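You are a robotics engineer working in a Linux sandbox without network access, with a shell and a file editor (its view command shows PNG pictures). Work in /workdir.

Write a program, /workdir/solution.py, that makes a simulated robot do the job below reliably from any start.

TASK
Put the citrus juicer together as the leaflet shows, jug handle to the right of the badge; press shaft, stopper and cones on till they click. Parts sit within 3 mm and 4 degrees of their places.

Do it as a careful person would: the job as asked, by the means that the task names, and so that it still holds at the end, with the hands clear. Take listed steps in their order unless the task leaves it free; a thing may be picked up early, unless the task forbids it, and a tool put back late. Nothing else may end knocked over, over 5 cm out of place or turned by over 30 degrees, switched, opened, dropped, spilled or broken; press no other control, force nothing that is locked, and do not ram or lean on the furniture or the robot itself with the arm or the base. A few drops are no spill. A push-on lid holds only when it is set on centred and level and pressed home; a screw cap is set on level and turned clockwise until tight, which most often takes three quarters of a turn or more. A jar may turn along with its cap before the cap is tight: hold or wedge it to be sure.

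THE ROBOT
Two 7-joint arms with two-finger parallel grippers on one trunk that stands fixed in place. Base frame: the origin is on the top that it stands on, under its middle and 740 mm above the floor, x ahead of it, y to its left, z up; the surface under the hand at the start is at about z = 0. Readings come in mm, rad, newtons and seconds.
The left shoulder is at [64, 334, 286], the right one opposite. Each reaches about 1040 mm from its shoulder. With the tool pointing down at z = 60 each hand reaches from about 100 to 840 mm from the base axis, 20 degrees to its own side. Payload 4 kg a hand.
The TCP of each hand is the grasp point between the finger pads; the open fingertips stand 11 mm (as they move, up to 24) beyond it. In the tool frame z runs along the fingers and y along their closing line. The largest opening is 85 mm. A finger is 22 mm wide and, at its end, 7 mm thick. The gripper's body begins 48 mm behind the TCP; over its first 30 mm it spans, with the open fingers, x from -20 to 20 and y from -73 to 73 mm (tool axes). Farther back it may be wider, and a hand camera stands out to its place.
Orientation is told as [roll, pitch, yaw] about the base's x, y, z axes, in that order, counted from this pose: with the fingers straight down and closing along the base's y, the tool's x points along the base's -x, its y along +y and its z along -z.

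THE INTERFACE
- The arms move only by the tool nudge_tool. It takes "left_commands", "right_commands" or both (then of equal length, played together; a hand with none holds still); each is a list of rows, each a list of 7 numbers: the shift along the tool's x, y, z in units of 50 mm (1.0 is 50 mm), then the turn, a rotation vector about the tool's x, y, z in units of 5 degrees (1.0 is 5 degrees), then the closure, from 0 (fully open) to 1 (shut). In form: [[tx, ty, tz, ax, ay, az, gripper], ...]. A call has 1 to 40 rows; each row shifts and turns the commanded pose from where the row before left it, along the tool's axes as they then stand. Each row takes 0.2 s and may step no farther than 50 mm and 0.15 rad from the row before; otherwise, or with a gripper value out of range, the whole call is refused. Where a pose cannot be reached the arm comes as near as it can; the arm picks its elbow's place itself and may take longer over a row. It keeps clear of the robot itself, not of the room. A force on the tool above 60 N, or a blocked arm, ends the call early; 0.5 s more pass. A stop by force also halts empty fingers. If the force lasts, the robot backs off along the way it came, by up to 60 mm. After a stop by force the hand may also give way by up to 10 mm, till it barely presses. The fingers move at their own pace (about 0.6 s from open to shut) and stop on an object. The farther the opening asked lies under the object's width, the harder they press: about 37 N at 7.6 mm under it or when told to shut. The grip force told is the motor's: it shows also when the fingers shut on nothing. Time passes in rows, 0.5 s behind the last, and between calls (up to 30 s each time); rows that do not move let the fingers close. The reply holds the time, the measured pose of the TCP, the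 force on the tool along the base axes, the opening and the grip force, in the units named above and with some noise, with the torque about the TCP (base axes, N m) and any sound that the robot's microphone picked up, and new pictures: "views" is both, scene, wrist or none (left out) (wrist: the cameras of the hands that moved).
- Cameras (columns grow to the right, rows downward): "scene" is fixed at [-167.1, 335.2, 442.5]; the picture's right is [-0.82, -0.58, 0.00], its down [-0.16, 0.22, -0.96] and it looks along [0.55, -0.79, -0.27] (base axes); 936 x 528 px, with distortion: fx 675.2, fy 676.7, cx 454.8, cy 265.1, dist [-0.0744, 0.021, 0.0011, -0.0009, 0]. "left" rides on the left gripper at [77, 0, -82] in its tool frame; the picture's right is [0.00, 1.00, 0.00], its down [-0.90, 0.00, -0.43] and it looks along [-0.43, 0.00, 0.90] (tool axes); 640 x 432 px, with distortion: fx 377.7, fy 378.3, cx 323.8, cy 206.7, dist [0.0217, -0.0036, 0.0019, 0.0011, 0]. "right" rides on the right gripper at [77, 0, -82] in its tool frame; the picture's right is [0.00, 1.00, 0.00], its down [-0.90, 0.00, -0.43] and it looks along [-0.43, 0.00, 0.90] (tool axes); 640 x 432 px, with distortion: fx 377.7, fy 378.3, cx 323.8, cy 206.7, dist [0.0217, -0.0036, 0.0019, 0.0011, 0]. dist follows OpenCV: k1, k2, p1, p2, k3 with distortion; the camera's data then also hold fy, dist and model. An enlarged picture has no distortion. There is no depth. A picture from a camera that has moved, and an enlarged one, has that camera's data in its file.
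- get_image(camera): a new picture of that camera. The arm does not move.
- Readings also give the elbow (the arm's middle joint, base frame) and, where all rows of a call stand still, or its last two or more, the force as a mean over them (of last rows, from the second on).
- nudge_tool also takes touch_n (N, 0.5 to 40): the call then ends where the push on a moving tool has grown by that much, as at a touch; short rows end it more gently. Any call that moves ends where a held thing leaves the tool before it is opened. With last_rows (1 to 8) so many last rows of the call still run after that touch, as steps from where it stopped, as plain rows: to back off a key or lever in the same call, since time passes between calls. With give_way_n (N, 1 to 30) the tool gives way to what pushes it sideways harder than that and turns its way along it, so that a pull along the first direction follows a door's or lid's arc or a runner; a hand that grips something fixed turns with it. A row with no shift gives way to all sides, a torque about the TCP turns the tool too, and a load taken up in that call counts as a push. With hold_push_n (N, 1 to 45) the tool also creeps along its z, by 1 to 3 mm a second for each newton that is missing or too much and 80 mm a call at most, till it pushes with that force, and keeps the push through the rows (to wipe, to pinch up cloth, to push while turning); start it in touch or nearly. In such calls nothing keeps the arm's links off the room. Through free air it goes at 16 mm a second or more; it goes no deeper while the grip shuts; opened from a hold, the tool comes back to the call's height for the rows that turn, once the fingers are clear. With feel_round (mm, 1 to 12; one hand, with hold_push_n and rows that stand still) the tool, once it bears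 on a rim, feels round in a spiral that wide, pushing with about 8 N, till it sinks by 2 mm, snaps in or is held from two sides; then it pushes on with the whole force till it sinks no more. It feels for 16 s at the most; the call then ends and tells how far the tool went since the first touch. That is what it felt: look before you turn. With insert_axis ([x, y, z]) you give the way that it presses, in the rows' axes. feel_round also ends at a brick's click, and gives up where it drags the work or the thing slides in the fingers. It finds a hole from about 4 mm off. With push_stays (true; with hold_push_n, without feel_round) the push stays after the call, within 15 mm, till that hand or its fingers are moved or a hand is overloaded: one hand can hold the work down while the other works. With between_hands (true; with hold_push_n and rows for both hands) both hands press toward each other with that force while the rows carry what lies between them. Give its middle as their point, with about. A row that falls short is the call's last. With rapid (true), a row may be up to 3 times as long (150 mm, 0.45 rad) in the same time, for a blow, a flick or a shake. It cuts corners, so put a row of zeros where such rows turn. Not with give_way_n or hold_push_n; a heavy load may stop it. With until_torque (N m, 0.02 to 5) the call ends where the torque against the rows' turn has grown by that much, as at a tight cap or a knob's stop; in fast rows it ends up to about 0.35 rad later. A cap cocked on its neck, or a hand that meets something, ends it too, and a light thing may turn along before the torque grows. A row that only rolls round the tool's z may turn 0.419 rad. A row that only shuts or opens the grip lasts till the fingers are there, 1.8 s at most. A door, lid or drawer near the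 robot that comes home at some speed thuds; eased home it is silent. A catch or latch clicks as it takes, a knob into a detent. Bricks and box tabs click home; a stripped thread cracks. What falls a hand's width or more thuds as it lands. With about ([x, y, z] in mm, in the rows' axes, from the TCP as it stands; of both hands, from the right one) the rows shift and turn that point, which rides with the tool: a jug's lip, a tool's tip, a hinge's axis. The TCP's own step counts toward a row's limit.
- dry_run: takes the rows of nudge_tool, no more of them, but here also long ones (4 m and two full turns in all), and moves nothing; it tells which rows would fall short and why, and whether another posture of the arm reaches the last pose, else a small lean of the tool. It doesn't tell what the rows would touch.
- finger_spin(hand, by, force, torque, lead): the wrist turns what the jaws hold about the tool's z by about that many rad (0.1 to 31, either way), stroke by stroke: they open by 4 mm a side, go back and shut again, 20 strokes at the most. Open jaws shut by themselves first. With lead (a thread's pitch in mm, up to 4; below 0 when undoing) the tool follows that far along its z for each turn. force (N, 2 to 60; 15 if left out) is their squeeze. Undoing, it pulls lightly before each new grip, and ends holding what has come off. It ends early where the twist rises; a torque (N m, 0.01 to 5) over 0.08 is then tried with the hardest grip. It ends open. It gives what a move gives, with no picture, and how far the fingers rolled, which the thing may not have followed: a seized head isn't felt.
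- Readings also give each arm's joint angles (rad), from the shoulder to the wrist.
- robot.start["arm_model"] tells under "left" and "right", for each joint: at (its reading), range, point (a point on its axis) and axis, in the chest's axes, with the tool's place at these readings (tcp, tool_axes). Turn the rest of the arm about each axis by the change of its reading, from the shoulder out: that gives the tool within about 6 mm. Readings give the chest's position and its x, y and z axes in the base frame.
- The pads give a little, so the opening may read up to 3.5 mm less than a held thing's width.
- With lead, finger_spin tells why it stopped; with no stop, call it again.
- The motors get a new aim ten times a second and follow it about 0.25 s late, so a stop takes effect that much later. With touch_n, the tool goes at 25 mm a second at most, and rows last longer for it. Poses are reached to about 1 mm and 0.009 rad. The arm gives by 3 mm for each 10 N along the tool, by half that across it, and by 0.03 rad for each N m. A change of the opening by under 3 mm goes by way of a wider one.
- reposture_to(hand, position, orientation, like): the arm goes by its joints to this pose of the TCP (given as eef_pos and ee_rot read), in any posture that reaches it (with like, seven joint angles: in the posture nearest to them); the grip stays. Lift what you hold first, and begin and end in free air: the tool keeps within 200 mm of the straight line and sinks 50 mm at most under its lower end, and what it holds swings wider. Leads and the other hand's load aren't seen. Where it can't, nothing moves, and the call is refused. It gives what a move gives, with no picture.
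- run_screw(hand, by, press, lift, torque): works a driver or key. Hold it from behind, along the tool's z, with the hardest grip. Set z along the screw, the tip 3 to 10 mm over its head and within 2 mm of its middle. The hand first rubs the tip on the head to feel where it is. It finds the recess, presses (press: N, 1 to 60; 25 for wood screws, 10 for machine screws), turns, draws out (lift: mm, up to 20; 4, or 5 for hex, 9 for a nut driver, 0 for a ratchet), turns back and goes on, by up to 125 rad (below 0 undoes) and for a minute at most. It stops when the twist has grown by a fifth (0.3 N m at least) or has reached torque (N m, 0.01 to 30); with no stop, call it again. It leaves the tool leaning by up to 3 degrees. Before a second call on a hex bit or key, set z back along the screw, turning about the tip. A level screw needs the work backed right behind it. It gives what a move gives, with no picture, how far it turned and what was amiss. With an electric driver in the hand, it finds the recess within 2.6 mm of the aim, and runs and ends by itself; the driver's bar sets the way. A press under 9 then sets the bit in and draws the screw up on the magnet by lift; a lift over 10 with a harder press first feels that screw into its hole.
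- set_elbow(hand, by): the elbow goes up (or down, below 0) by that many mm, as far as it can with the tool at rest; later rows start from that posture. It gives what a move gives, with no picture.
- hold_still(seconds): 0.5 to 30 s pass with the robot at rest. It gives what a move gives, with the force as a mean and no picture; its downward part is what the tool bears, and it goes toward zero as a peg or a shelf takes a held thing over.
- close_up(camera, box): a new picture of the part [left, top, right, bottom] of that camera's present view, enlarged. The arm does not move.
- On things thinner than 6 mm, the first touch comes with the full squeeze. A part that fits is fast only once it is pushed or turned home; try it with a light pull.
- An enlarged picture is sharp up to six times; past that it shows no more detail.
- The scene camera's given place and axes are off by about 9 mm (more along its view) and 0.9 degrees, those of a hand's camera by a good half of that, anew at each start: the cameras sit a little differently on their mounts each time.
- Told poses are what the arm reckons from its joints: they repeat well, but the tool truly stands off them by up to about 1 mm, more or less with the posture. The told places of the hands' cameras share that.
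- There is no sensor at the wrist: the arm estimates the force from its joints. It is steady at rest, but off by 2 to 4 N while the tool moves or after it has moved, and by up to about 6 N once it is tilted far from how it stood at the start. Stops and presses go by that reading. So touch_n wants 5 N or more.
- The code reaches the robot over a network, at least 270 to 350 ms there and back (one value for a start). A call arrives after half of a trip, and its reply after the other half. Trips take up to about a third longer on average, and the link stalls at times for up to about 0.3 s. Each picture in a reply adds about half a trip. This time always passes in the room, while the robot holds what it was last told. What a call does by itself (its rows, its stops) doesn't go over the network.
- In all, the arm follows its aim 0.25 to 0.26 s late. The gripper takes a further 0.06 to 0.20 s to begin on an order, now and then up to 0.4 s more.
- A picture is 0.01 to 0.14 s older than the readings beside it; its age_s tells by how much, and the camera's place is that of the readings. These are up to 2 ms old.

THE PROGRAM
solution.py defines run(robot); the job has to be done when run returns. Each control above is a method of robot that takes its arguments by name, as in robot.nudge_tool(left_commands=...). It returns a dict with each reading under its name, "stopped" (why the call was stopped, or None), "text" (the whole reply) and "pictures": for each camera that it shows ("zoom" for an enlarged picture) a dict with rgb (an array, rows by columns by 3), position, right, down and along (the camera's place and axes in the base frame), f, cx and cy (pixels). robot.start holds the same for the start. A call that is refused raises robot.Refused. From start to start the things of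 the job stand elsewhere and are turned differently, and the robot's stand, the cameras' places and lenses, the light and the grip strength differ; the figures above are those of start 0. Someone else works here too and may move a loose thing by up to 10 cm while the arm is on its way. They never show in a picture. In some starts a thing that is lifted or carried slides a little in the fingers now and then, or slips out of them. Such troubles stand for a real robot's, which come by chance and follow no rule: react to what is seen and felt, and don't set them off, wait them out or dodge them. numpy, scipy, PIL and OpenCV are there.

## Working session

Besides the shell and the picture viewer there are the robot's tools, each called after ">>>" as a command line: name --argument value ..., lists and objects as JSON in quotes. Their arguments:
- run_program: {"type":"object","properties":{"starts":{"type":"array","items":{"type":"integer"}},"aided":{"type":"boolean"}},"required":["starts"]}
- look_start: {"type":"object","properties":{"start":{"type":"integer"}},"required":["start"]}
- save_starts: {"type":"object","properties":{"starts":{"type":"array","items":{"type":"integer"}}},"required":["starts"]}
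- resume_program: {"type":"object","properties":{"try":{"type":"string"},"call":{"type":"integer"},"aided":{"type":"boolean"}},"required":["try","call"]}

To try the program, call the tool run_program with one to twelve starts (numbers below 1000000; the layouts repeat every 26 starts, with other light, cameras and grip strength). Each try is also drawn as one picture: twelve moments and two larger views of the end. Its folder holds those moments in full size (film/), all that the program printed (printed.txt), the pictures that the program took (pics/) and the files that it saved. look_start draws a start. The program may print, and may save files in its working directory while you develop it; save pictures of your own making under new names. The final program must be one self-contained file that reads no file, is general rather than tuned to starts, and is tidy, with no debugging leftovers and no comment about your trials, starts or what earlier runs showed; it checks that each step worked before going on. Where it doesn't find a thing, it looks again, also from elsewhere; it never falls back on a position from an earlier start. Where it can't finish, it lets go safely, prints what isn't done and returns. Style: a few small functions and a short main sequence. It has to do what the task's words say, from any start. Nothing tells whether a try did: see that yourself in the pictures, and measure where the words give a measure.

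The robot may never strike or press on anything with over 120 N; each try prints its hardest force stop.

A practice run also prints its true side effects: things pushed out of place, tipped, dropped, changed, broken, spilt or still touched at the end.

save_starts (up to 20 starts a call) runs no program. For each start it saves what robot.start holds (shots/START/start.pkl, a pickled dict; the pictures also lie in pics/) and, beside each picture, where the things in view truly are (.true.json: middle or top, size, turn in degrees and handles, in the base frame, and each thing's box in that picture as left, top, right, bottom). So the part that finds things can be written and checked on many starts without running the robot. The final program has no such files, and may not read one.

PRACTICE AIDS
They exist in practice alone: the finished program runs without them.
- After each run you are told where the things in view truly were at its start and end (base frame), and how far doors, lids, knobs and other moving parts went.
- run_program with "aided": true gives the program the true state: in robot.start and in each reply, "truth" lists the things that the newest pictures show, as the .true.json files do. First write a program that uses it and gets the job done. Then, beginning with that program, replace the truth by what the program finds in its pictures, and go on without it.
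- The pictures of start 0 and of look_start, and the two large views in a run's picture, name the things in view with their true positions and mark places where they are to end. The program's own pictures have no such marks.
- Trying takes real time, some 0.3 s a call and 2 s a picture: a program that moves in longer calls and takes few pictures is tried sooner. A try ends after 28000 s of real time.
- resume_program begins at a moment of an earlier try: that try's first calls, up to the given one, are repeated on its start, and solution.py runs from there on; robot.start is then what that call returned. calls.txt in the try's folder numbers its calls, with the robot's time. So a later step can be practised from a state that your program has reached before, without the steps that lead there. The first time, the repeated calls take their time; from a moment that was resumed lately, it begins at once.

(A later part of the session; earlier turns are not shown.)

```bash
cd /workdir && wc -l src/*.py dev/dbg.py && cat src/a_head.py src/b_shapes.py
```

```text
   84 src/a_head.py
  150 src/b_shapes.py
  281 src/c_vision.py
  135 src/d_arm.py
  129 src/e_bench.py
  124 src/f_find.py
  272 src/g_job.py
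  112 dev/dbg.py
 1287 total
"""Puts the citrus juicer together, part by part, with the two hand cameras.

Lengths are in mm and turns in degrees, joint angles in rad; a pose is a 4 x 4 matrix in the base frame.
"""
from dataclasses import dataclass, replace
from functools import cached_property
from itertools import product

import cv2
import numpy as np
from numpy.linalg import inv, norm
from scipy.optimize import least_squares
from scipy.spatial.distance import cdist
from scipy.spatial.transform import Rotation


class Setback(Exception):
    """A step did not work."""


# ---------------------------------------------------------------- poses

def shift(x=0.0, y=0.0, z=0.0):
    pose = np.eye(4)
    pose[:3, 3] = x, y, z
    return pose


def turn(x=0.0, y=0.0, z=0.0):
    pose = np.eye(4)
    pose[:3, :3] = cv2.Rodrigues(np.radians([x, y, z], dtype=float))[0]
    return pose


def nudged(change):
    return shift(*change[:3]) @ turn(*change[3:])


def moved(pose, points):
    return np.asarray(points) @ pose[:3, :3].T + pose[:3, 3]


def turn_of(pose):
    return Rotation.from_matrix(pose[:3, :3]).as_rotvec(degrees=True)


def change_between(pose, other):
    """The shift and the turn, in the pose's axes, that lead to the other pose."""
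    change = inv(pose) @ other
    return np.r_[change[:3, 3], turn_of(change)]


def is_near(pose, other, mm, degrees):
    change = change_between(pose, other)
    return norm(change[:3]) < mm and norm(change[3:]) < degrees


def heading(vector):
    return np.degrees(np.arctan2(vector[1], vector[0]))


def lean_of(pose):
    return np.degrees(np.arccos(np.clip(pose[2, 2], -1, 1)))


def wrapped(angle, period=360):
    return (angle + period / 2) % period - period / 2


def unit(vectors):
    return vectors / np.maximum(norm(vectors, axis=-1, keepdims=True), 1e-9)


def grid(xs, ys, zs=(0,)):
    return np.stack(np.meshgrid(xs, ys, zs, indexing="ij"), -1).reshape(-1, 3).astype(float)


def span(reach, step):
    return np.arange(-reach, reach + step / 2, step)


DOWN = turn(y=180)


# ---------------------------------------------------------------- the parts

class Turned:
    """A solid of revolution of one colour. Its (radius, height) profile runs anticlockwise;
    at the `blunt` heights its corners show no edge."""
    CELL = 0.25

    def __init__(self, colour, profile, place=shift(), blunt=()):
        self.colour, self.profile, self.place, self.blunt = colour, np.array(profile, float), place, blunt
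        self.section = np.zeros((self.profile.max(0)[::-1] / self.CELL + 3).astype(int), np.uint8)
        cv2.fillPoly(self.section, [np.int32(np.round(self.profile / self.CELL + (0, 1)))], 1)
        self.section = cv2.erode(self.section, np.ones((3, 3)))
        self.hull = np.vstack([self.ring(r, z, 13) for r, z in cv2.convexHull(np.float32(profile))[:, 0] if r])

    def holds(self, points):
        x, y, z = np.moveaxis(moved(inv(self.place), points) / self.CELL, -1, 0)
        rows, columns = self.section.shape
        return self.section[np.clip(z + 1.5, 0, rows - 1).astype(int),
                            np.clip(np.hypot(x, y) + 0.5, 0, columns - 1).astype(int)] > 0

    def filling(self, count):
        """Points spread through the solid."""
        cells = np.argwhere(self.section)
        z, r = cells[np.linspace(0, len(cells) - 1, count).astype(int)].T * self.CELL
        angle = 2.4 * np.arange(count)
        return moved(self.place, np.c_[r * np.cos(angle), r * np.sin(angle), z])

    def ring(self, r, z, count):
        angle = np.linspace(0, 2 * np.pi, count)
        return moved(self.place, np.c_[r * np.cos(angle), r * np.sin(angle), np.full(count, z)])

    def lines(self, eye):
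        """Its sharp rings, and its outline as seen from the eye."""
        eye = moved(inv(self.place), eye)
        for (r, z), (r2, z2) in zip(self.profile, np.roll(self.profile, -1, 0)):
            if r and z not in self.blunt:
                yield self.ring(r, z, int(np.clip(3 * r, 24, 80)))
            facing = (r + (r2 - r) / (z2 - z) * (eye[2] - z)) / (norm(eye[:2]) + 1e-9) if z2 > z else 1
            for side in (-1, 1) if abs(facing) < 0.9 else ():
                angle = np.arctan2(eye[1], eye[0]) + side * np.arccos(facing)
                ends = np.outer([r, r2], [np.cos(angle), np.sin(angle), 0]) + np.outer([z, z2], [0, 0, 1])
                yield moved(self.place, np.linspace(*ends, 2 + int((z2 - z) / 2)))


class Shape:
    """Turned solids, and coloured patches (grids of points) that show how the part is turned."""

    def __init__(self, *solids, patches=()):
        self.solids, self.patches = solids, patches
        centred = tuple(s for s in solids if norm(s.place[:2, 2:]) < 1e-6)
        self.core = self if centred == solids and not patches else Shape(*centred)
        self.pieces = [s.hull for s in solids] + [p.reshape(-1, 3) for _, p in patches]
        self.hull = np.vstack(self.pieces)
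        self.radius, self.top = norm(self.hull[:, :2], axis=1).max(), self.hull[:, 2].max()
        self.colours = [(s.colour, s.filling(40)) for s in solids] + [(c, p.reshape(-1, 3)) for c, p in patches]

    def topped(self, other, place):
        """This shape with the other one on it."""
        added = [Turned(s.colour, s.profile, place @ s.place, s.blunt) for s in other.solids]
        return Shape(*self.solids, *added, patches=self.patches)

    def drums(self, pose):
        """Drums that cover the shape. A drum is an upright cylinder (x, y, z, radius, half height, padding)."""
        outer = [p for p in self.pieces if norm(p[:, :2], axis=1).max() > self.core.radius + 1]
        pieces = [moved(pose, p) for p in [s.hull for s in self.core.solids] + outer]
        middles = [(p.min(0) + p.max(0)) / 2 for p in pieces]
        return np.array([[*m, norm((p - m)[:, :2], axis=1).max(), np.ptp(p[:, 2]) / 2, 0] for p, m in zip(pieces, middles)])

    def hides(self, points, eye):
        rays = points[:, None] + unit(eye - points)[:, None] * np.arange(1, 140, 1.5)[:, None]
        return np.any([solid.holds(rays).any(1) for solid in self.solids], 0)

    def edges(self, eye):
        """Points on the edges that the eye sees, and the edges' directions."""
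        lines = [line for solid in self.solids for line in solid.lines(eye)]
        lines += [line for _, p in self.patches for line in (p[0], p[-1], p[:, 0], p[:, -1])]
        points = np.vstack([(line[1:] + line[:-1]) / 2 for line in lines])
        ways = unit(np.vstack([np.diff(line, axis=0) for line in lines]))
        seen = ~self.hides(points, eye)
        return points[seen], ways[seen]


@dataclass(eq=False)
class Part:
    name: str
    shape: Shape
    seat: tuple = (0, 0, 0)     # where its foot belongs, in the frame of the juicer's base
    onto: "Part" = None         # the part that it has to be lined up with
    entry: float = 0            # how far above its seat it is free of the juicer
    width: float = 0            # between the fingers
    tips: float = 0             # height of the fingertips over its foot
    rim: float = 0              # radius of the wall by which a wide part is held
    lean: float = 48            # how far the hand may lean to take it
    clicks: bool = False
    period: float = 0           # turn after which it looks the same; 0 for a round part


def badge():
    angle, z = np.meshgrid(np.radians(span(30, 3)), np.linspace(20.3, 48.7, 15))
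    r = 69.9 - 0.115 * z
    return np.dstack([r * np.sin(angle), -r * np.cos(angle), z])


def blade(side):
    return grid(side * np.linspace(14, 45, 16), span(1.9, 1.9), [9]).reshape(16, 3, 3)


SPOUT = -77
BASE = Part("juicer base", Shape(
    Turned("grey", [(0, 0), (67, 0), (69, 4), (62, 64), (61.9, 70), (57.8, 70), (56.6, 68), (56.6, 62), (19, 62),
                    (19, 70), (15.6, 70), (14.7, 68.5), (14.7, 62), (0, 62)], blunt=(0, 64, 68, 68.5, 62)),
    patches=[("orange", badge())]), period=360)
SHAFT = Part("drive shaft", Shape(
    Turned("grey", [(0, 0), (12.5, 0), (14, 1.5), (14, 11.4), (6, 12), (6, 101.8), (4.1, 104), (0, 104)],
           blunt=(0, 12))),
    (0, 0, 62), BASE, entry=8, width=12, tips=74, clicks=True)
JUG = Part("juice jug", Shape(
    Turned("grey", [(6.8, 12), (50.5, 12), (50.5, 0), (55.5, 0), (55.5, 11), (60, 11.5), (60, 70), (57, 70),
                    (57, 15), (10.6, 15), (10.6, 60), (6.8, 60)], blunt=(11,)),
    Turned("grey", [(0, 36), (11, 36), (11, 61), (7.8, 61), (7, 43), (0, 43)], shift(SPOUT), blunt=(43,)),
    Turned("orange", [(0, 66), (6, 66), (6, 86), (0, 86)], shift(z=59) @ turn(y=90), blunt=(66, 86))),
    (0, 0, 62), SHAFT, entry=104, width=21, tips=40, lean=24, period=360)
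STOPPER = Part("spout stopper", Shape(
    Turned("orange", [(0, 0), (5, 0), (6.3, 1.5), (6.3, 7), (11, 7.5), (11, 20.3), (9.6, 22), (0, 22)], blunt=(0, 7))),
    (SPOUT, 0, 116), JUG, entry=7, width=22, tips=9.5, clicks=True)
SIEVE = Part("fine juice sieve", Shape(
    Turned("grey", [(11.6, 0), (55.5, 0), (55.5, 12.9), (62.8, 13), (62.8, 26.7), (60, 27), (60, 15.4), (53, 15.5),
                    (53, 2.4), (11.6, 2.5)], blunt=(12.9, 15.4, 2.4))),
    (0, 0, 119), JUG, entry=47, width=3, tips=17, rim=61.4, lean=24)
STRAINER = Part("pulp strainer", Shape(
    Turned("orange", [(7.6, 0), (51.5, 0), (51.5, 6.9), (58.8, 7), (58.8, 33.8), (55.8, 33.8), (55.8, 9.9),
                      (48.8, 10), (48.8, 2.4), (7.6, 2.5)], blunt=(6.9, 9.9, 2.4))),
    (0, 0, 127), SHAFT, entry=39, width=3, tips=21.5, rim=57.3, lean=24)
WIPER = Part("pulp wiper", Shape(
    Turned("green", [(6.6, 0), (13, 0), (13, 16), (6.6, 16)]), patches=[("green", blade(-1)), ("green", blade(1))]),
    (0, 0, 130), SHAFT, entry=36, width=26, tips=3, period=180)
SMALL_CONE = Part("small reamer cone", Shape(
    Turned("yellow", [(0, 0), (26, 0), (26, 2.6), (21, 3), (21, 13), (17, 24), (10.5, 34), (3.5, 39.5), (0, 40)],
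           blunt=(3, 24, 34, 39.5))),
    (0, 0, 147), SHAFT, entry=19, width=42, tips=4.5, clicks=True)
LARGE_CONE = Part("large reamer cone", Shape(
    Turned("grey", [(0, 0), (29, 0), (29, 13), (26.5, 26), (20, 39), (6, 52), (0, 53)], blunt=(26, 39, 52))),
    (0, 0, 150), SMALL_CONE, entry=37, width=58, tips=2, clicks=True)
COVER = Part("dust cover", Shape(
    Turned("grey", [(0, 0), (62.8, 0), (62.8, 8), (59.5, 9), (55, 35), (49, 44), (36, 55), (0, 55)], blunt=(9, 35, 44)),
    Turned("orange", [(0, 55), (11.7, 55), (11.7, 71.5), (10.4, 73), (0, 73)])),
    (0, 0, 155), STRAINER, entry=48, width=23, tips=57.5)
STEPS = [SHAFT, JUG, STOPPER, SIEVE, STRAINER, WIPER, SMALL_CONE, LARGE_CONE, COVER]
```

```bash
cd /workdir && cat src/c_vision.py
```

```text
# ---------------------------------------------------------------- seeing

# Log ratios red/green and green/blue, less those of the table top.
TINTS = [("wood", 0, 0), ("grey", -0.16, -0.22), ("grey", -0.27, -0.45), ("blue", -0.47, -0.68),
         ("orange", 0.3, 0.12), ("orange", 0.42, 0.65), ("yellow", -0.02, 0.8), ("green", -0.55, 0.25),
         ("red", 0.5, -0.27)]
LEAFLET_SLOPE = 0.52
MOUNT = shift(77, 0, -82) @ turn(y=-25.49) @ turn(z=90)


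def fingertips(opening):
    """How far the fingertips stand beyond the TCP."""
    return np.sqrt(57 ** 2 - (opening / 2 - 5.5) ** 2) - 32.8


class View:
    """A picture of a hand camera, with the pose of the tool when it was taken."""

    def __init__(self, picture, arm):
        self.arm, self.tool, self.opening = arm, arm.pose.copy(), arm.opening
        axes = np.c_[picture["right"], picture["down"], picture["along"]]
        self.tool[:3, :3] = Rotation.from_matrix(axes).as_matrix() @ MOUNT[:3, :3].T
        self.focal = np.array([picture["f"], picture.get("fy", picture["f"])])
        self.centre = np.array([picture["cx"], picture["cy"]])
        rgb = np.ascontiguousarray(picture["rgb"])
        if "dist" in picture:
            matrix = np.vstack([np.c_[np.diag(self.focal), self.centre], [0, 0, 1]])
            rgb = cv2.undistort(rgb, matrix, np.array(picture["dist"], float))
        self.size = np.array(rgb.shape[1::-1])
        self.rgb = cv2.GaussianBlur(rgb.astype(np.float32), (0, 0), 0.9)

    @property
    def camera(self):
        return self.tool @ self.arm.mount

    @property
    def eye(self):
        return self.camera[:3, 3]

    def project(self, points):
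        local = moved(inv(self.camera), points)
        return local[..., :2] / np.maximum(local[..., 2:], 1) * self.focal + self.centre

    def scale(self, point):
        """Pixels to the mm."""
        return self.focal[0] / max(moved(inv(self.camera), point)[2], 50)

    def across(self, points, ways):
        """The pixels of edge points, and the edges' normals there."""
        pixels = self.project(points)
        return pixels, unit(self.project(points + 0.1 * ways) - pixels)[..., ::-1] * (1, -1)

    @staticmethod
    def read(image, pixels):
        flat = np.float32(pixels).reshape(-1, 2)
        block = np.resize(flat, (len(flat) // 1024 + 1, 1024, 2))
        values = cv2.remap(image, block, None, cv2.INTER_LINEAR).reshape(-1, *image.shape[2:])
        return values[:len(flat)].reshape(pixels.shape[:-1] + image.shape[2:])

    @cached_property
    def free(self):
        """1 where no finger is in the picture."""
        mask = np.pad(np.ones(self.size[::-1] - 8, np.float32), 4)
        inner, tip = self.opening / 2, fingertips(self.opening)
        for side, (x, y, front, back) in product((-1, 1), ((12, 9, 1.5, -42), (13, 14, -8, -50), (20, 45, -36, -70))):
            corners = grid((-x, x), (side * (inner - 1), side * (inner + y)), (tip + front, tip + back))
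            cv2.fillConvexPoly(mask, cv2.convexHull(np.int32(self.project(moved(self.tool, corners)))), 0)
        return mask

    @cached_property
    def masks(self):
        """For each colour, 1 where the picture shows it."""
        tint = -np.diff(np.log(self.rgb + 6), axis=2)
        wood = tint[(np.abs(tint - (0.21, 0.3)) < (0.11, 0.16)).all(2)]
        tint -= np.median(wood, 0) if len(wood) > 10000 else (0.21, 0.3)
        nearest = np.argmin([((tint - t[1:]) ** 2).sum(2) for t in TINTS], 0)
        names = np.array([t[0] for t in TINTS])
        return {name: (names == name)[nearest] * self.free for name in names}

    @cached_property
    def grain(self):
        """The direction of the edges, as a doubled angle whose length is 1 on a clear edge."""
        image = np.log(self.rgb + 15)
        x, y = (cv2.Sobel(image, -1, *d, scale=1 / 8) for d in ((1, 0), (0, 1)))
        tensor = np.dstack([(x * x - y * y).sum(2), (2 * x * y).sum(2), (x * x + y * y).sum(2)])
        tensor = cv2.GaussianBlur(tensor, (0, 0), self.focal[0] / 600)
        return tensor[..., :2] / (tensor[..., 2:] + 4e-4) * self.free[..., None]


def seen_edges(view, shape, pose, others=()):
    """The shape's edges that neither it nor one of the other (shape, pose) hides."""
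    points, ways = shape.edges(moved(inv(pose), view.eye))
    for other, place in others:
        seen = ~other.hides(moved(inv(place) @ pose, points), moved(inv(place), view.eye))
        points, ways = points[seen], ways[seen]
    return points, ways


def match_edges(view, shape, pose, reach, others=()):
    """Pairs model edge points with picture edges up to `reach` mm away; also gives the share that found one."""
    points, ways = seen_edges(view, shape, pose, others)
    pixels, normals = view.across(moved(pose, points), ways @ pose[:3, :3].T)
    before_fingers = (moved(inv(view.tool) @ pose, points) * (1, 0, -1) > (13, -1, -35)).all(1)
    inside = ((pixels > 6) & (pixels < view.size - 6)).all(1)
    keep = inside & (before_fingers | (view.read(view.free, pixels) > 0.9))
    points, pixels, normals = points[keep], pixels[keep], normals[keep]
    width = max(reach * view.scale(moved(pose, (0, 0, shape.top / 2))), 1.8)
    steps = np.linspace(-width, width, 41)
    line = pixels[:, None] + steps[:, None] * normals[:, None]
    ahead = normals[:, None, ::-1] * (1.5, -1.5)
    rise = norm(sum(view.read(view.rgb, line + k * ahead + normals[:, None])
                    - view.read(view.rgb, line + k * ahead - normals[:, None]) for k in (-1, 0, 1)), axis=2) / 3
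    peaks = (rise[:, 1:-1] >= rise[:, :-2]) & (rise[:, 1:-1] >= rise[:, 2:]) & (rise[:, 1:-1] > 3)
    best = (peaks * rise[:, 1:-1] * np.exp(-(steps[1:-1] / width) ** 2)).argmax(1) + 1
    found = peaks.any(1)
    return points[found], (pixels + steps[best, None] * normals)[found], normals[found], found.sum() / max(len(found), 25)


def misfit(view, pose, points, pixels, normals):
    return ((view.project(moved(pose, points)) - pixels) * normals).sum(1)


def fit(view, shape, pose, frame, spread, others=()):
    """Draws the shape onto the picture's edges. It may shift and turn in `frame` by about `spread`."""
    def placed(x):
        return frame @ nudged(x * spread) @ inv(frame) @ pose

    x, spread, support = np.zeros(6), np.array(spread, float), 0
    for reach in (2, 1.3, 0.9, 0.6, 0.6):
        *pairs, support = match_edges(view, shape, placed(x), reach, others)
        scale = max(0.4 * reach * view.scale(pose[:3, 3]), 0.6)
        x = least_squares(lambda x: np.r_[softened(misfit(view, placed(x), *pairs) / scale), 2 * x], x, max_nfev=8).x
    return placed(x), support


def softened(errors):
    return np.sign(errors) * np.sqrt(np.log1p(errors ** 2))


def colour_match(view, colours, pose, shifts):
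    """For each shift of the pose: the share of the right colour, and the share that is in view."""
    right, seen = [], []
    for colour, points in colours:
        pixels = view.project(moved(pose, points) + shifts[:, None])
        seen.append(view.read(view.free, pixels).mean(1))
        right.append(view.read(view.masks[colour], pixels).mean(1))
    return np.sum(right, 0) / (np.sum(seen, 0) + 1e-6), np.mean(seen, 0)


def edge_match(view, shape, pose, shifts, others=()):
    """For each shift of the pose: how well the picture's edges run along the shape's, up to 1."""
    points, ways = seen_edges(view, shape, pose, others)
    pixels, normals = view.across(moved(pose, points[::2]) + shifts[:, None], ways[::2] @ pose[:3, :3].T)
    x, y = np.moveaxis(normals, -1, 0)
    agree = (view.read(view.grain, pixels) * np.stack([x * x - y * y, 2 * x * y], -1)).sum((1, 2))
    return agree / np.maximum(view.read(view.free, pixels).sum(1), 0.35 * len(points) + 1)


def track(view, shape, pose, shifts, spread, others=()):
    """Fits the shape, beginning with the shift of the pose that suits the picture best."""
    pose = shift(*shifts[edge_match(view, shape, pose, shifts, others).argmax()]) @ pose
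    return fit(view, shape, pose, shift(*pose[:3, 3]), spread, others)


def swivel(view, shape, pose, others=()):
    """Fits the shape, beginning with the small turn about its axis that suits the picture best."""
    pose = max((pose @ turn(z=angle) for angle in span(12, 0.75)),
               key=lambda pose: edge_match(view, shape, pose, np.zeros((1, 3)), others)[0])
    return fit(view, shape, pose, pose, (1, 1, 0, 0, 0, 2), others)[0]


def trust(view, points):
    """Near views from straight above count the most."""
    rays = view.eye - points
    return unit(rays)[..., 2] ** 4 * (500 / norm(rays, axis=-1)) ** 2


def table_around(view, shape, pose, shifts):
    """For each shift of the pose: the share of bare table just outside the shape's outline."""
    angles, hull = np.arange(14) * np.pi / 7, moved(pose, shape.hull)
    rays = (hull.mean(0) + shifts - view.eye)[:, None]
    ways = unit(np.cross(rays, np.c_[np.cos(angles), np.sin(angles)] @ view.camera[:3, :2].T))
    outermost = (ways @ unit(hull + shifts[:, None] - view.eye).swapaxes(1, 2)).argmax(2)
    pixels = view.project(hull[outermost] + 7 * ways + shifts[:, None])
    return view.read(view.masks["wood"], pixels).sum(1) / np.maximum(view.read(view.free, pixels).sum(1), 9)


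def blob_match(view, shape, pose, shifts):
    """For each shift of the pose: how well colours and outline agree, up to 1, and the view's weight."""
    right, seen = colour_match(view, shape.colours, pose, shifts)
    likely = (right > 0.5) & (seen > 0.6)
    right[likely] *= 0.1 + 0.9 * table_around(view, shape, pose, shifts[likely])
    return right * likely, trust(view, pose[:3, 3] + shifts) * (seen > 0.6) * seen ** 4


def search(views, shape, pose, shifts):
    """Where, among the shifts of the pose, the views show the shape on the table: poses, with scores up to 1."""
    blobs, weights = np.swapaxes([blob_match(view, shape, pose, shifts) for view in views], 0, 1)
    promise = (blobs * np.sqrt(weights / (weights.max(0) + 1e-3))).max(0)
    finds = []
    while len(finds) < 6 and promise.max(initial=0) > 0.2:
        i = promise.argmax()
        promise[norm(shifts - shifts[i], axis=1) < max(shape.radius, 25)] = 0
        near, chosen = shifts[i] + grid(span(15, 1.5), span(15, 1.5)), np.argsort(-weights[:, i])[:4]
        chosen, there = chosen[weights[chosen, i] > 0], shift(*shifts[i]) @ pose
        scores = np.array([blob_match(views[k], shape, pose, near)[0]
                           * edge_match(views[k], shape, there, near - shifts[i]) for k in chosen])
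        votes = weights[chosen, i] * scores.max(1).clip(1e-3)
        finds.append((shift(*near[scores[votes.argmax()].argmax()]) @ pose, votes.sum() / weights[chosen, i].sum()))
    return finds


def facing(views, part, pose):
    """The pose, turned about its axis to where the views show the badge, the handle or the blades."""
    shape = part.shape
    marks = [(c, p) for c, p in shape.colours[1:] if c != "grey"]
    colour, points = marks[0][0], np.vstack([p for _, p in marks])[::3]
    angles = np.arange(0, 360, 3)
    ring = np.array([moved(turn(z=angle), points) for angle in angles])
    right = seen = 0
    for view in views:
        shown = ~shape.hides(ring.reshape(-1, 3), moved(inv(pose), view.eye)).reshape(ring.shape[:2]) \
            if shape.patches else 1
        pixels = view.project(moved(pose, ring))
        right += (view.read(view.masks[colour], pixels) * shown).mean(1)
        seen += (view.read(view.free, pixels) * shown).mean(1)
    score = right / np.maximum(seen, 0.7)
    weights = np.maximum(score - 0.8 * score.max(), 0) * (np.abs(wrapped(angles - angles[score.argmax()])) < 30) + 1e-9
    angle = angles[score.argmax()] + np.average(wrapped(angles - angles[score.argmax()]), weights=weights)
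    return pose @ turn(z=wrapped(angle, part.period)), score.max()


def share_of(views, colour, points):
    """How many of the views that see each point show the colour there, and how many see it."""
    pixels = [view.project(points) for view in views]
    return (sum(view.read(view.masks[colour], p) for view, p in zip(views, pixels)),
            sum(view.read(view.free, p) for view, p in zip(views, pixels)))


def leaflet_match(views, candidates):
    """For each (x, y, heading) of the middle of a leaflet's lower edge: how well the views agree, up to 1."""
    sheet = grid([0], span(200, 25), (10, 35, 110))
    beside = np.r_[grid([0], (-245, -220, 220, 245), (10, 25, 40, 55)), grid((-10, -30), span(200, 25))]
    turns, scores = Rotation.from_euler("z", candidates[:, 2:], degrees=True).as_matrix().swapaxes(1, 2), []
    for colour, points in (("grey", sheet), ("wood", beside)):
        points[:, 0] += LEAFLET_SLOPE * points[:, 2]
        right, seen = share_of(views, colour, points @ turns + (candidates * (1, 1, 0))[:, None])
        scores.append((right + 0.15) / (seen + 0.2))
    return np.hstack(scores).mean(1)


def find_leaflet(views, base):
    """The pose of the leaflet that stands behind the juicer's base, and its score up to 1."""
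    x, y, angle = grid(np.arange(100, 500, 20), span(260, 20), span(70, 7)).T
    spots = (x + 1j * y) * np.exp(1j * np.radians(angle)) + complex(*base[:2, 3])
    candidates = np.c_[spots.real, spots.imag, angle]
    for step in (16, 8, 4, 2):
        leaders = candidates[np.argsort(leaflet_match(views, candidates))[-12:]]
        candidates = np.vstack(leaders[:, None] + step * grid(span(2, 1), span(2, 1), span(0.3, 0.15)))
    scores = leaflet_match(views, candidates)
    x, y, angle = candidates[scores > scores.max() - 0.005].mean(0)
    return shift(x, y) @ turn(z=angle), scores.max()


def fit_mount(arm, shape, sightings):
    """Corrects the camera's place on the hand so that all (view, pose) show the shape at one spot, and gives that."""
    pairs = [match_edges(view, shape, pose, 0.8)[:3] for view, pose in sightings]
    first = shift(*sightings[0][1][:2, 3])

    def misfits(x):
        arm.mount = MOUNT @ nudged(x[:6])
        pose = shift(x[6], x[7]) @ first @ np.diag([1 + x[8] / 100] * 2 + [1, 1])
        return np.concatenate([misfit(view, pose, *pair) / view.scale(pose[:3, 3]) for (view, _), pair in zip(sightings, pairs)])

    x, spread = np.zeros(9), np.array([4, 4, 4, 0.5, 0.5, 0.5, 30, 30, 0.5])
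    for scale in (5, 0.2):
        x = least_squares(lambda x: np.r_[softened(misfits(x) / scale), x / spread], x).x
    arm.mount = MOUNT @ nudged(x[:6])
    return shift(x[6], x[7]) @ first
```

```bash
cd /workdir && cat src/d_arm.py src/e_bench.py
```

```text
# ---------------------------------------------------------------- the arms

UPPER_ARM, FOREARM, HAND = 420.8, 314.4, 309.5


def balls(frame, rows):
    """Drums for balls (x, y, z, radius) that are given in the frame."""
    rows = np.array(rows, float)
    return np.c_[moved(frame, rows[:, :3]), np.zeros((len(rows), 2)), rows[:, 3]]


def hand_balls(opening):
    """Balls that cover the fingers, the camera and the wrist."""
    half, tip = opening / 2, fingertips(opening)
    side = [(x, half + 3.5, tip - back, 6) for x in (-6.5, 6.5) for back in (5, 15)]
    side += [(0, half + 6, tip - 28, 12), (0, half + 15, tip - 44, 15), (0, 37 + 0.55 * half, -43 - 0.4 * half, 13),
             (0, 53 + 0.13 * half, -64 - 0.55 * half, 13), (0, 12 + 0.5 * half, -58, 21), (55, 28, -148, 24)]
    middle = [(82, 0, -94, 24), (-35, 0, -110, 22), *((0, 0, z, 43 - z / 60) for z in range(-105, -310, -28))]
    return np.r_[side, np.multiply(side, (1, -1, 1, 1)), middle]


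class Arm:
    """One arm with its gripper and its camera."""

    def __init__(self, robot, side):
        self.robot, self.side, self.mount, self.closure = robot, side, MOUNT, 0.0
        self.shoulder = np.array([60, 330 if side == "left" else -330, 286.0])
        self.signs = np.array((-1, 1, 1, 1, 1, 1, 1) if side == "left" else (1, 1, -1, 1, -1, 1, -1))
        self.load, self.hold = None, None       # the part in the fingers, and its pose in the tool frame
        self.sighted = None
        self.snaps = self.pops = 0              # catches heard closing, and springing open
        self.note(robot.start)
        self.aim, self.home = self.pose, self.aloft(self.bearing(self.pose))

    def note(self, reply):
        position, angles, self.force, self.opening, joints = (
            np.array(reply[f"{self.side}_{key}"]) for key in ("eef_pos", "ee_rot", "ft_force", "width", "joint angles"))
        self.pose = shift(*position) @ turn(*Rotation.from_euler("xyz", angles).as_rotvec(degrees=True)) @ DOWN
        self.joints = joints * self.signs
        heard = " ".join(line for line in reply["text"].splitlines() if line.startswith("heard"))
        self.snaps, self.pops = self.snaps + heard.count("snap"), self.pops + heard.count("pop")
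        return reply

    def bearing(self, pose):
        return heading(pose[:3, 3] - self.shoulder)

    def distance(self, pose):
        return norm(pose[:2, 3] - self.shoulder[:2])

    def aloft(self, bearing, yaw=180, reach=320):
        """A pose high over the table, with the upper arm about upright."""
        return shift(*self.shoulder[:2]) @ turn(z=bearing) @ shift(reach, 0, 430) @ turn(z=yaw) @ DOWN

    def posture(self, pose):
        """The joint angles that reach the pose with the elbow up, or None."""
        wrist = moved(pose, (0, 0, -HAND)) - self.shoulder
        if not 255 < norm(wrist) < 724:
            return None
        elbow = np.arccos((wrist @ wrist - UPPER_ARM ** 2 - FOREARM ** 2) / (2 * UPPER_ARM * FOREARM))
        swing = np.arctan2(wrist[1], wrist[0])
        lean = np.arctan2(norm(wrist[:2]), wrist[2]) - np.arcsin(FOREARM * np.sin(elbow) / norm(wrist))
        hand = turn(y=-np.degrees(lean + elbow)) @ turn(z=-np.degrees(swing)) @ pose
        twist = wrapped(heading(hand[:, 2]), 180) if abs(hand[1, 2]) > 0.02 else 0
        hand = turn(z=-twist) @ hand
        joints = np.r_[swing, lean, 0, elbow, np.radians(twist), np.arctan2(*hand[::2, 2]), np.arctan2(*-hand[1, :2])]
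        return joints if (np.abs(joints) < (2.2, 2.1, 1, 2.5, 2, 1.98, 2.9)).all() else None

    def drums(self, joints, opening):
        """Drums that cover the forearm, the hand and its load."""
        swing, lean, _, bend, twist, pitch, roll = np.degrees(joints)
        elbow = shift(*self.shoulder) @ turn(z=swing) @ turn(y=lean) @ shift(z=UPPER_ARM) @ turn(y=bend)
        tool = elbow @ shift(z=FOREARM) @ turn(z=twist) @ turn(y=pitch) @ turn(z=roll + 180) @ shift(z=HAND)
        forearm = balls(elbow, [(0, 0, z, 58) for z in np.linspace(0, FOREARM, 6)])
        load = [self.load.shape.drums(tool @ self.hold)] if self.load else []
        return np.vstack([forearm, balls(tool, hand_balls(opening)), *load])

    def raised(self, pose, height, least=0):
        """The pose at that height or above, drawn toward the middle of the arm's range by the least share or as needed."""
        inward = unit((self.shoulder - pose[:3, 3]) * (1, 1, 0)) * (self.distance(pose) - 330)
        poses = (shift(*share * inward) @ shift(z=max(height - pose[2, 3], 0)) @ pose for share in np.linspace(least, 1, 21))
        return next((p for p in poses if self.posture(p) is not None), pose)

    def travel(self, pose):
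        """Goes to the pose by the joints."""
        angles = Rotation.from_matrix((pose @ DOWN)[:3, :3]).as_euler("xyz")
        try:
            reply = self.note(self.robot.reposture_to(hand=self.side, position=pose[:3, 3].tolist(), orientation=angles.tolist(),
                                                      like=(self.posture(pose) * self.signs).tolist()))
        except self.robot.Refused as why:
            raise Setback(why)
        self.aim = pose if is_near(self.pose, pose, 3, 2) else self.pose
        if reply["stopped"]:
            raise Setback(reply["stopped"])

    def play(self, rows, **options):
        commands = [[*map(float, row / np.repeat((50, 5), 3)), self.closure] for row in rows]
        return self.note(self.robot.nudge_tool(**{f"{self.side}_commands": commands}, **options))

    def slide(self, pose, step=20, **options):
        """Goes to the pose in a straight line, `step` mm a row. Tells whether it got there."""
        start, change = self.aim, change_between(self.aim, pose)
        count = int(min(max(norm(change[:3]) / step, norm(change[3:]) / 5), 39)) + 1
        rows, reached = [], start
        for share in np.arange(1, count + 1) / count:
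            row = change_between(reached, start @ nudged(share * change))
            rows.append(np.r_[row[:3].round(1), row[3:].round(2)])      # the robot rounds each row like this
            reached = reached @ nudged(rows[-1])
        arrived = not self.play(rows, **options)["stopped"] and is_near(self.pose, pose, 3, 2)
        if not arrived:
            line = unit((pose - start)[:3, 3])
            pose = shift(*line * (line @ (self.pose - pose)[:3, 3])) @ pose
        self.aim = pose if arrived or is_near(self.pose, pose, 1.5, 1) else self.pose
        return arrived

    def lower(self, pose, force=7):
        """Goes straight down to the pose, slowly enough to stop at a light touch. Tells whether it touched."""
        stages = np.arange(0, max(self.aim[2, 3] - pose[2, 3] - 4, 1), 32)[::-1]
        return not all(self.slide(shift(z=height) @ pose, step=0.9, touch_n=force) for height in stages)

    def grip(self, opening):
        self.closure = float(np.clip(1 - opening / 85, 0, 1))
        self.play(np.zeros((3, 6)))

    def look(self):
        return View(self.robot.get_image(camera=self.side)["pictures"][self.side], self)

    def zoom(self, shape, pose, margin=6):
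        """An enlarged picture of the shape."""
        wide = self.robot.start["pictures"][self.side]
        local, size = moved(inv(self.pose @ self.mount) @ pose, shape.hull), np.array(wide["rgb"].shape[1::-1])
        low, high = ((local[:, :2] + m) / local[:, 2:] * wide["f"] + (wide["cx"], wide["cy"]) for m in (-margin, margin))
        box = np.r_[np.clip(low.min(0), 0, size - 40), np.clip(high.max(0), 40, size)]
        return View(self.robot.close_up(camera=self.side, box=box.astype(int).tolist())["pictures"]["zoom"], self)


# ---------------------------------------------------------------- the table

# The robot's fixed parts: the arms' posts, and the mast with its foot and plate.
POSTS = np.array([(60, 330, 170, 52, 170, 0), (60, -330, 170, 52, 170, 0), (0, 0, 20, 50, 20, 0), (0, 0, 65, 40, 25, 0),
                  *((x, y, 102, 15, 10, 0) for x in range(57, -100, -17) for y in (-12, 12)),
                  *((12 - z / 5, 0, z, 26, 25, 0) for z in range(130, 800, 50))], float)
KIT_REACH = 460     # the kit lies this far to either side of its leaflet


def gap_between(drums, others):
    sideways = cdist(drums[:, :2], others[:, :2]) - drums[:, 3:4] - others[:, 3]
    upward = np.abs(drums[:, 2:3] - others[:, 2]) - drums[:, 4:5] - others[:, 4]
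    gaps = np.where(np.minimum(sideways, upward) > 0, np.hypot(sideways, upward), np.maximum(sideways, upward))
    return (gaps - drums[:, 5:] - others[:, 5]).min()


class Bench:
    """The two arms and what they know of the table. One arm works while the other waits at its home."""

    def __init__(self, robot):
        self.arms = [Arm(robot, "left"), Arm(robot, "right")]
        self.arm = self.arms[1]
        self.juicer = replace(BASE)             # grows by each part
        self.places = {}                        # of the juicer and the loose parts
        self.fitted = []
        self.leaflet = self.front = self.back = self.right = None

    @property
    def calibrated(self):
        return [arm for arm in self.arms if arm.mount is not MOUNT]

    def seat(self, part):
        return self.places[self.juicer] @ shift(*part.seat)

    def note_fitted(self, parts):
        """Notes which parts are on the juicer."""
        self.fitted, self.juicer.shape = parts, BASE.shape
        for part in parts:
            self.places.pop(part, None)
            self.juicer.shape = self.juicer.shape.topped(part.shape, shift(*part.seat))

    def note_table(self, views):
        """Finds the table's edges, in the leaflet's frame. Walls stand at the back and on the right."""
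        xs, ys = np.arange(-900, 500, 10), np.arange(-900, 500, 10)
        wood, seen = share_of(views, "wood", moved(self.leaflet, grid(xs, ys)))
        bare = cv2.morphologyEx(np.uint8(wood > 0.6 * seen + 0.3).reshape(len(xs), -1), cv2.MORPH_OPEN, np.ones((5, 5)))
        self.front, self.back = xs[bare.sum(1) > 8][[0, -1]]
        self.right = ys[bare.sum(0) > 8][0]

    def open_spots(self, spots):
        """Those of the spots where a part of the kit can lie."""
        x, y, _ = moved(inv(self.leaflet), spots).T
        under_leaflet = (np.abs(y) < 210) & (x > 0)
        return spots[(x > self.front) & (x < self.back) & ~under_leaflet & (cdist(spots[:, :2], POSTS[:3, :2]).min(1) > 60)]

    def things(self, ignore=()):
        sheet = grid([21], span(200, 25), np.arange(10, 270, 20))
        sheet[:, 0] += LEAFLET_SLOPE * sheet[:, 2]
        return np.vstack([POSTS, np.c_[moved(self.leaflet, sheet), np.full((len(sheet), 3), (20, 10, 0))],
                          *(part.shape.drums(pose) for part, pose in self.places.items() if part not in ignore)])

    def obstacles(self, arm, ignore=()):
        other = self.arms[arm is self.arms[0]]
        return np.vstack([self.things(ignore), other.drums(other.posture(other.home), 85), (*other.shoulder[:2], 500, 60, 200, 0)])

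    def clearance(self, drums, obstacles):
        x, y, z = moved(inv(self.leaflet), drums[:, :3]).T
        walls = (np.minimum(self.back - x, y - self.right) - drums[:, 3] - drums[:, 5]).min() - 10
        return min(walls, gap_between(drums, obstacles)) if (z + 2 > drums[:, 5]).all() else -50

    def route_clearance(self, arm, poses):
        obstacles, postures = self.obstacles(arm, [arm.load]), [arm.posture(pose) for pose in poses]
        postures = [arm.joints if joints is None else joints for joints in postures]
        return min(self.clearance(arm.drums(joints, arm.opening), obstacles) for start, end in zip(postures, postures[1:])
                   for joints in np.linspace(start, end, 2 + int(25 * np.abs(end - start).max())))

    def ranked(self, options, opening, ignore=(), least=3):
        """Of the options (cost, arm, poses, ...), those whose poses are reached with room to spare, the best first."""
        obstacles, ranking = {arm: self.obstacles(arm, ignore) for arm in self.arms}, []
        for cost, arm, poses, *rest in options:
            postures = [arm.posture(pose) for pose in poses]
            if any(joints is None for joints in postures):
                continue
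            room = min(self.clearance(arm.drums(joints, opening), obstacles[arm]) for joints in postures)
            effort = np.abs(postures[0] - arm.joints).max() + 5 * abs(postures[0][4]) + 15 * (arm is not self.arm)
            if room > least:
                ranking.append((cost + effort + 300 / (min(room, 30) + 5), arm, poses, *rest))
        return sorted(ranking, key=lambda option: option[0])

    def choose_home(self, arm):
        """Swings the arm's home outward as far as the walls allow."""
        side = np.sign(arm.shoulder[1])
        for bearing in np.arange(side * arm.bearing(arm.home), 70, 5):
            pose = arm.aloft(side * bearing)
            if self.clearance(arm.drums(arm.posture(pose), 85), POSTS) < 40:
                break
            arm.home = pose

    def go(self, arm, goal):
        """Takes the tool to the goal, over whatever stands in its way."""
        if arm is not self.arm:
            self.go(self.arm, self.arm.home)
            self.arm = arm
        enough = min(25, *(self.route_clearance(arm, [pose, pose]) - 2 for pose in (arm.aim, goal)))
        for share, height in product((0, 0.4, 1), range(0, 460, 30)):
            route = [arm.raised(arm.aim, height, share), arm.raised(goal, height, share), goal]
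            if self.route_clearance(arm, [arm.aim] + route) > enough:
                break
        else:
            raise Setback("there is no free way for the hand")
        for pose in route:
            if not is_near(arm.aim, pose, 1, 1):
                arm.travel(pose)

    def look_at(self, point, distance, arms=None, side=(0, 0, 0)):
        """Takes a camera to where it looks down on the point, from that side if one is given."""
        options = []
        for arm, yaw, tilt, nearer in product(arms or self.arms, range(0, 360, 20), (0, -40, -20, 20, 40, 60), (0, 0.2, 0.35)):
            yaw += arm.bearing(shift(*point))
            sight = MOUNT[:3, 3] + distance * (1 - nearer) * np.array([-0.31, 0, 0.95])
            pose = shift(*point) @ turn(z=yaw) @ DOWN @ turn(y=tilt) @ shift(*-sight)
            cost = abs(tilt) / 3 + 40 * nearer - 80 * min(unit(moved(pose, MOUNT[:3, 3]) - point) @ side, 0.6)
            options.append((cost, arm, [pose]))
        for _, arm, (pose,) in self.ranked(options, 85):
            self.go(arm, pose)
            return arm.look()
        raise Setback("no camera can be taken to the spot")
```

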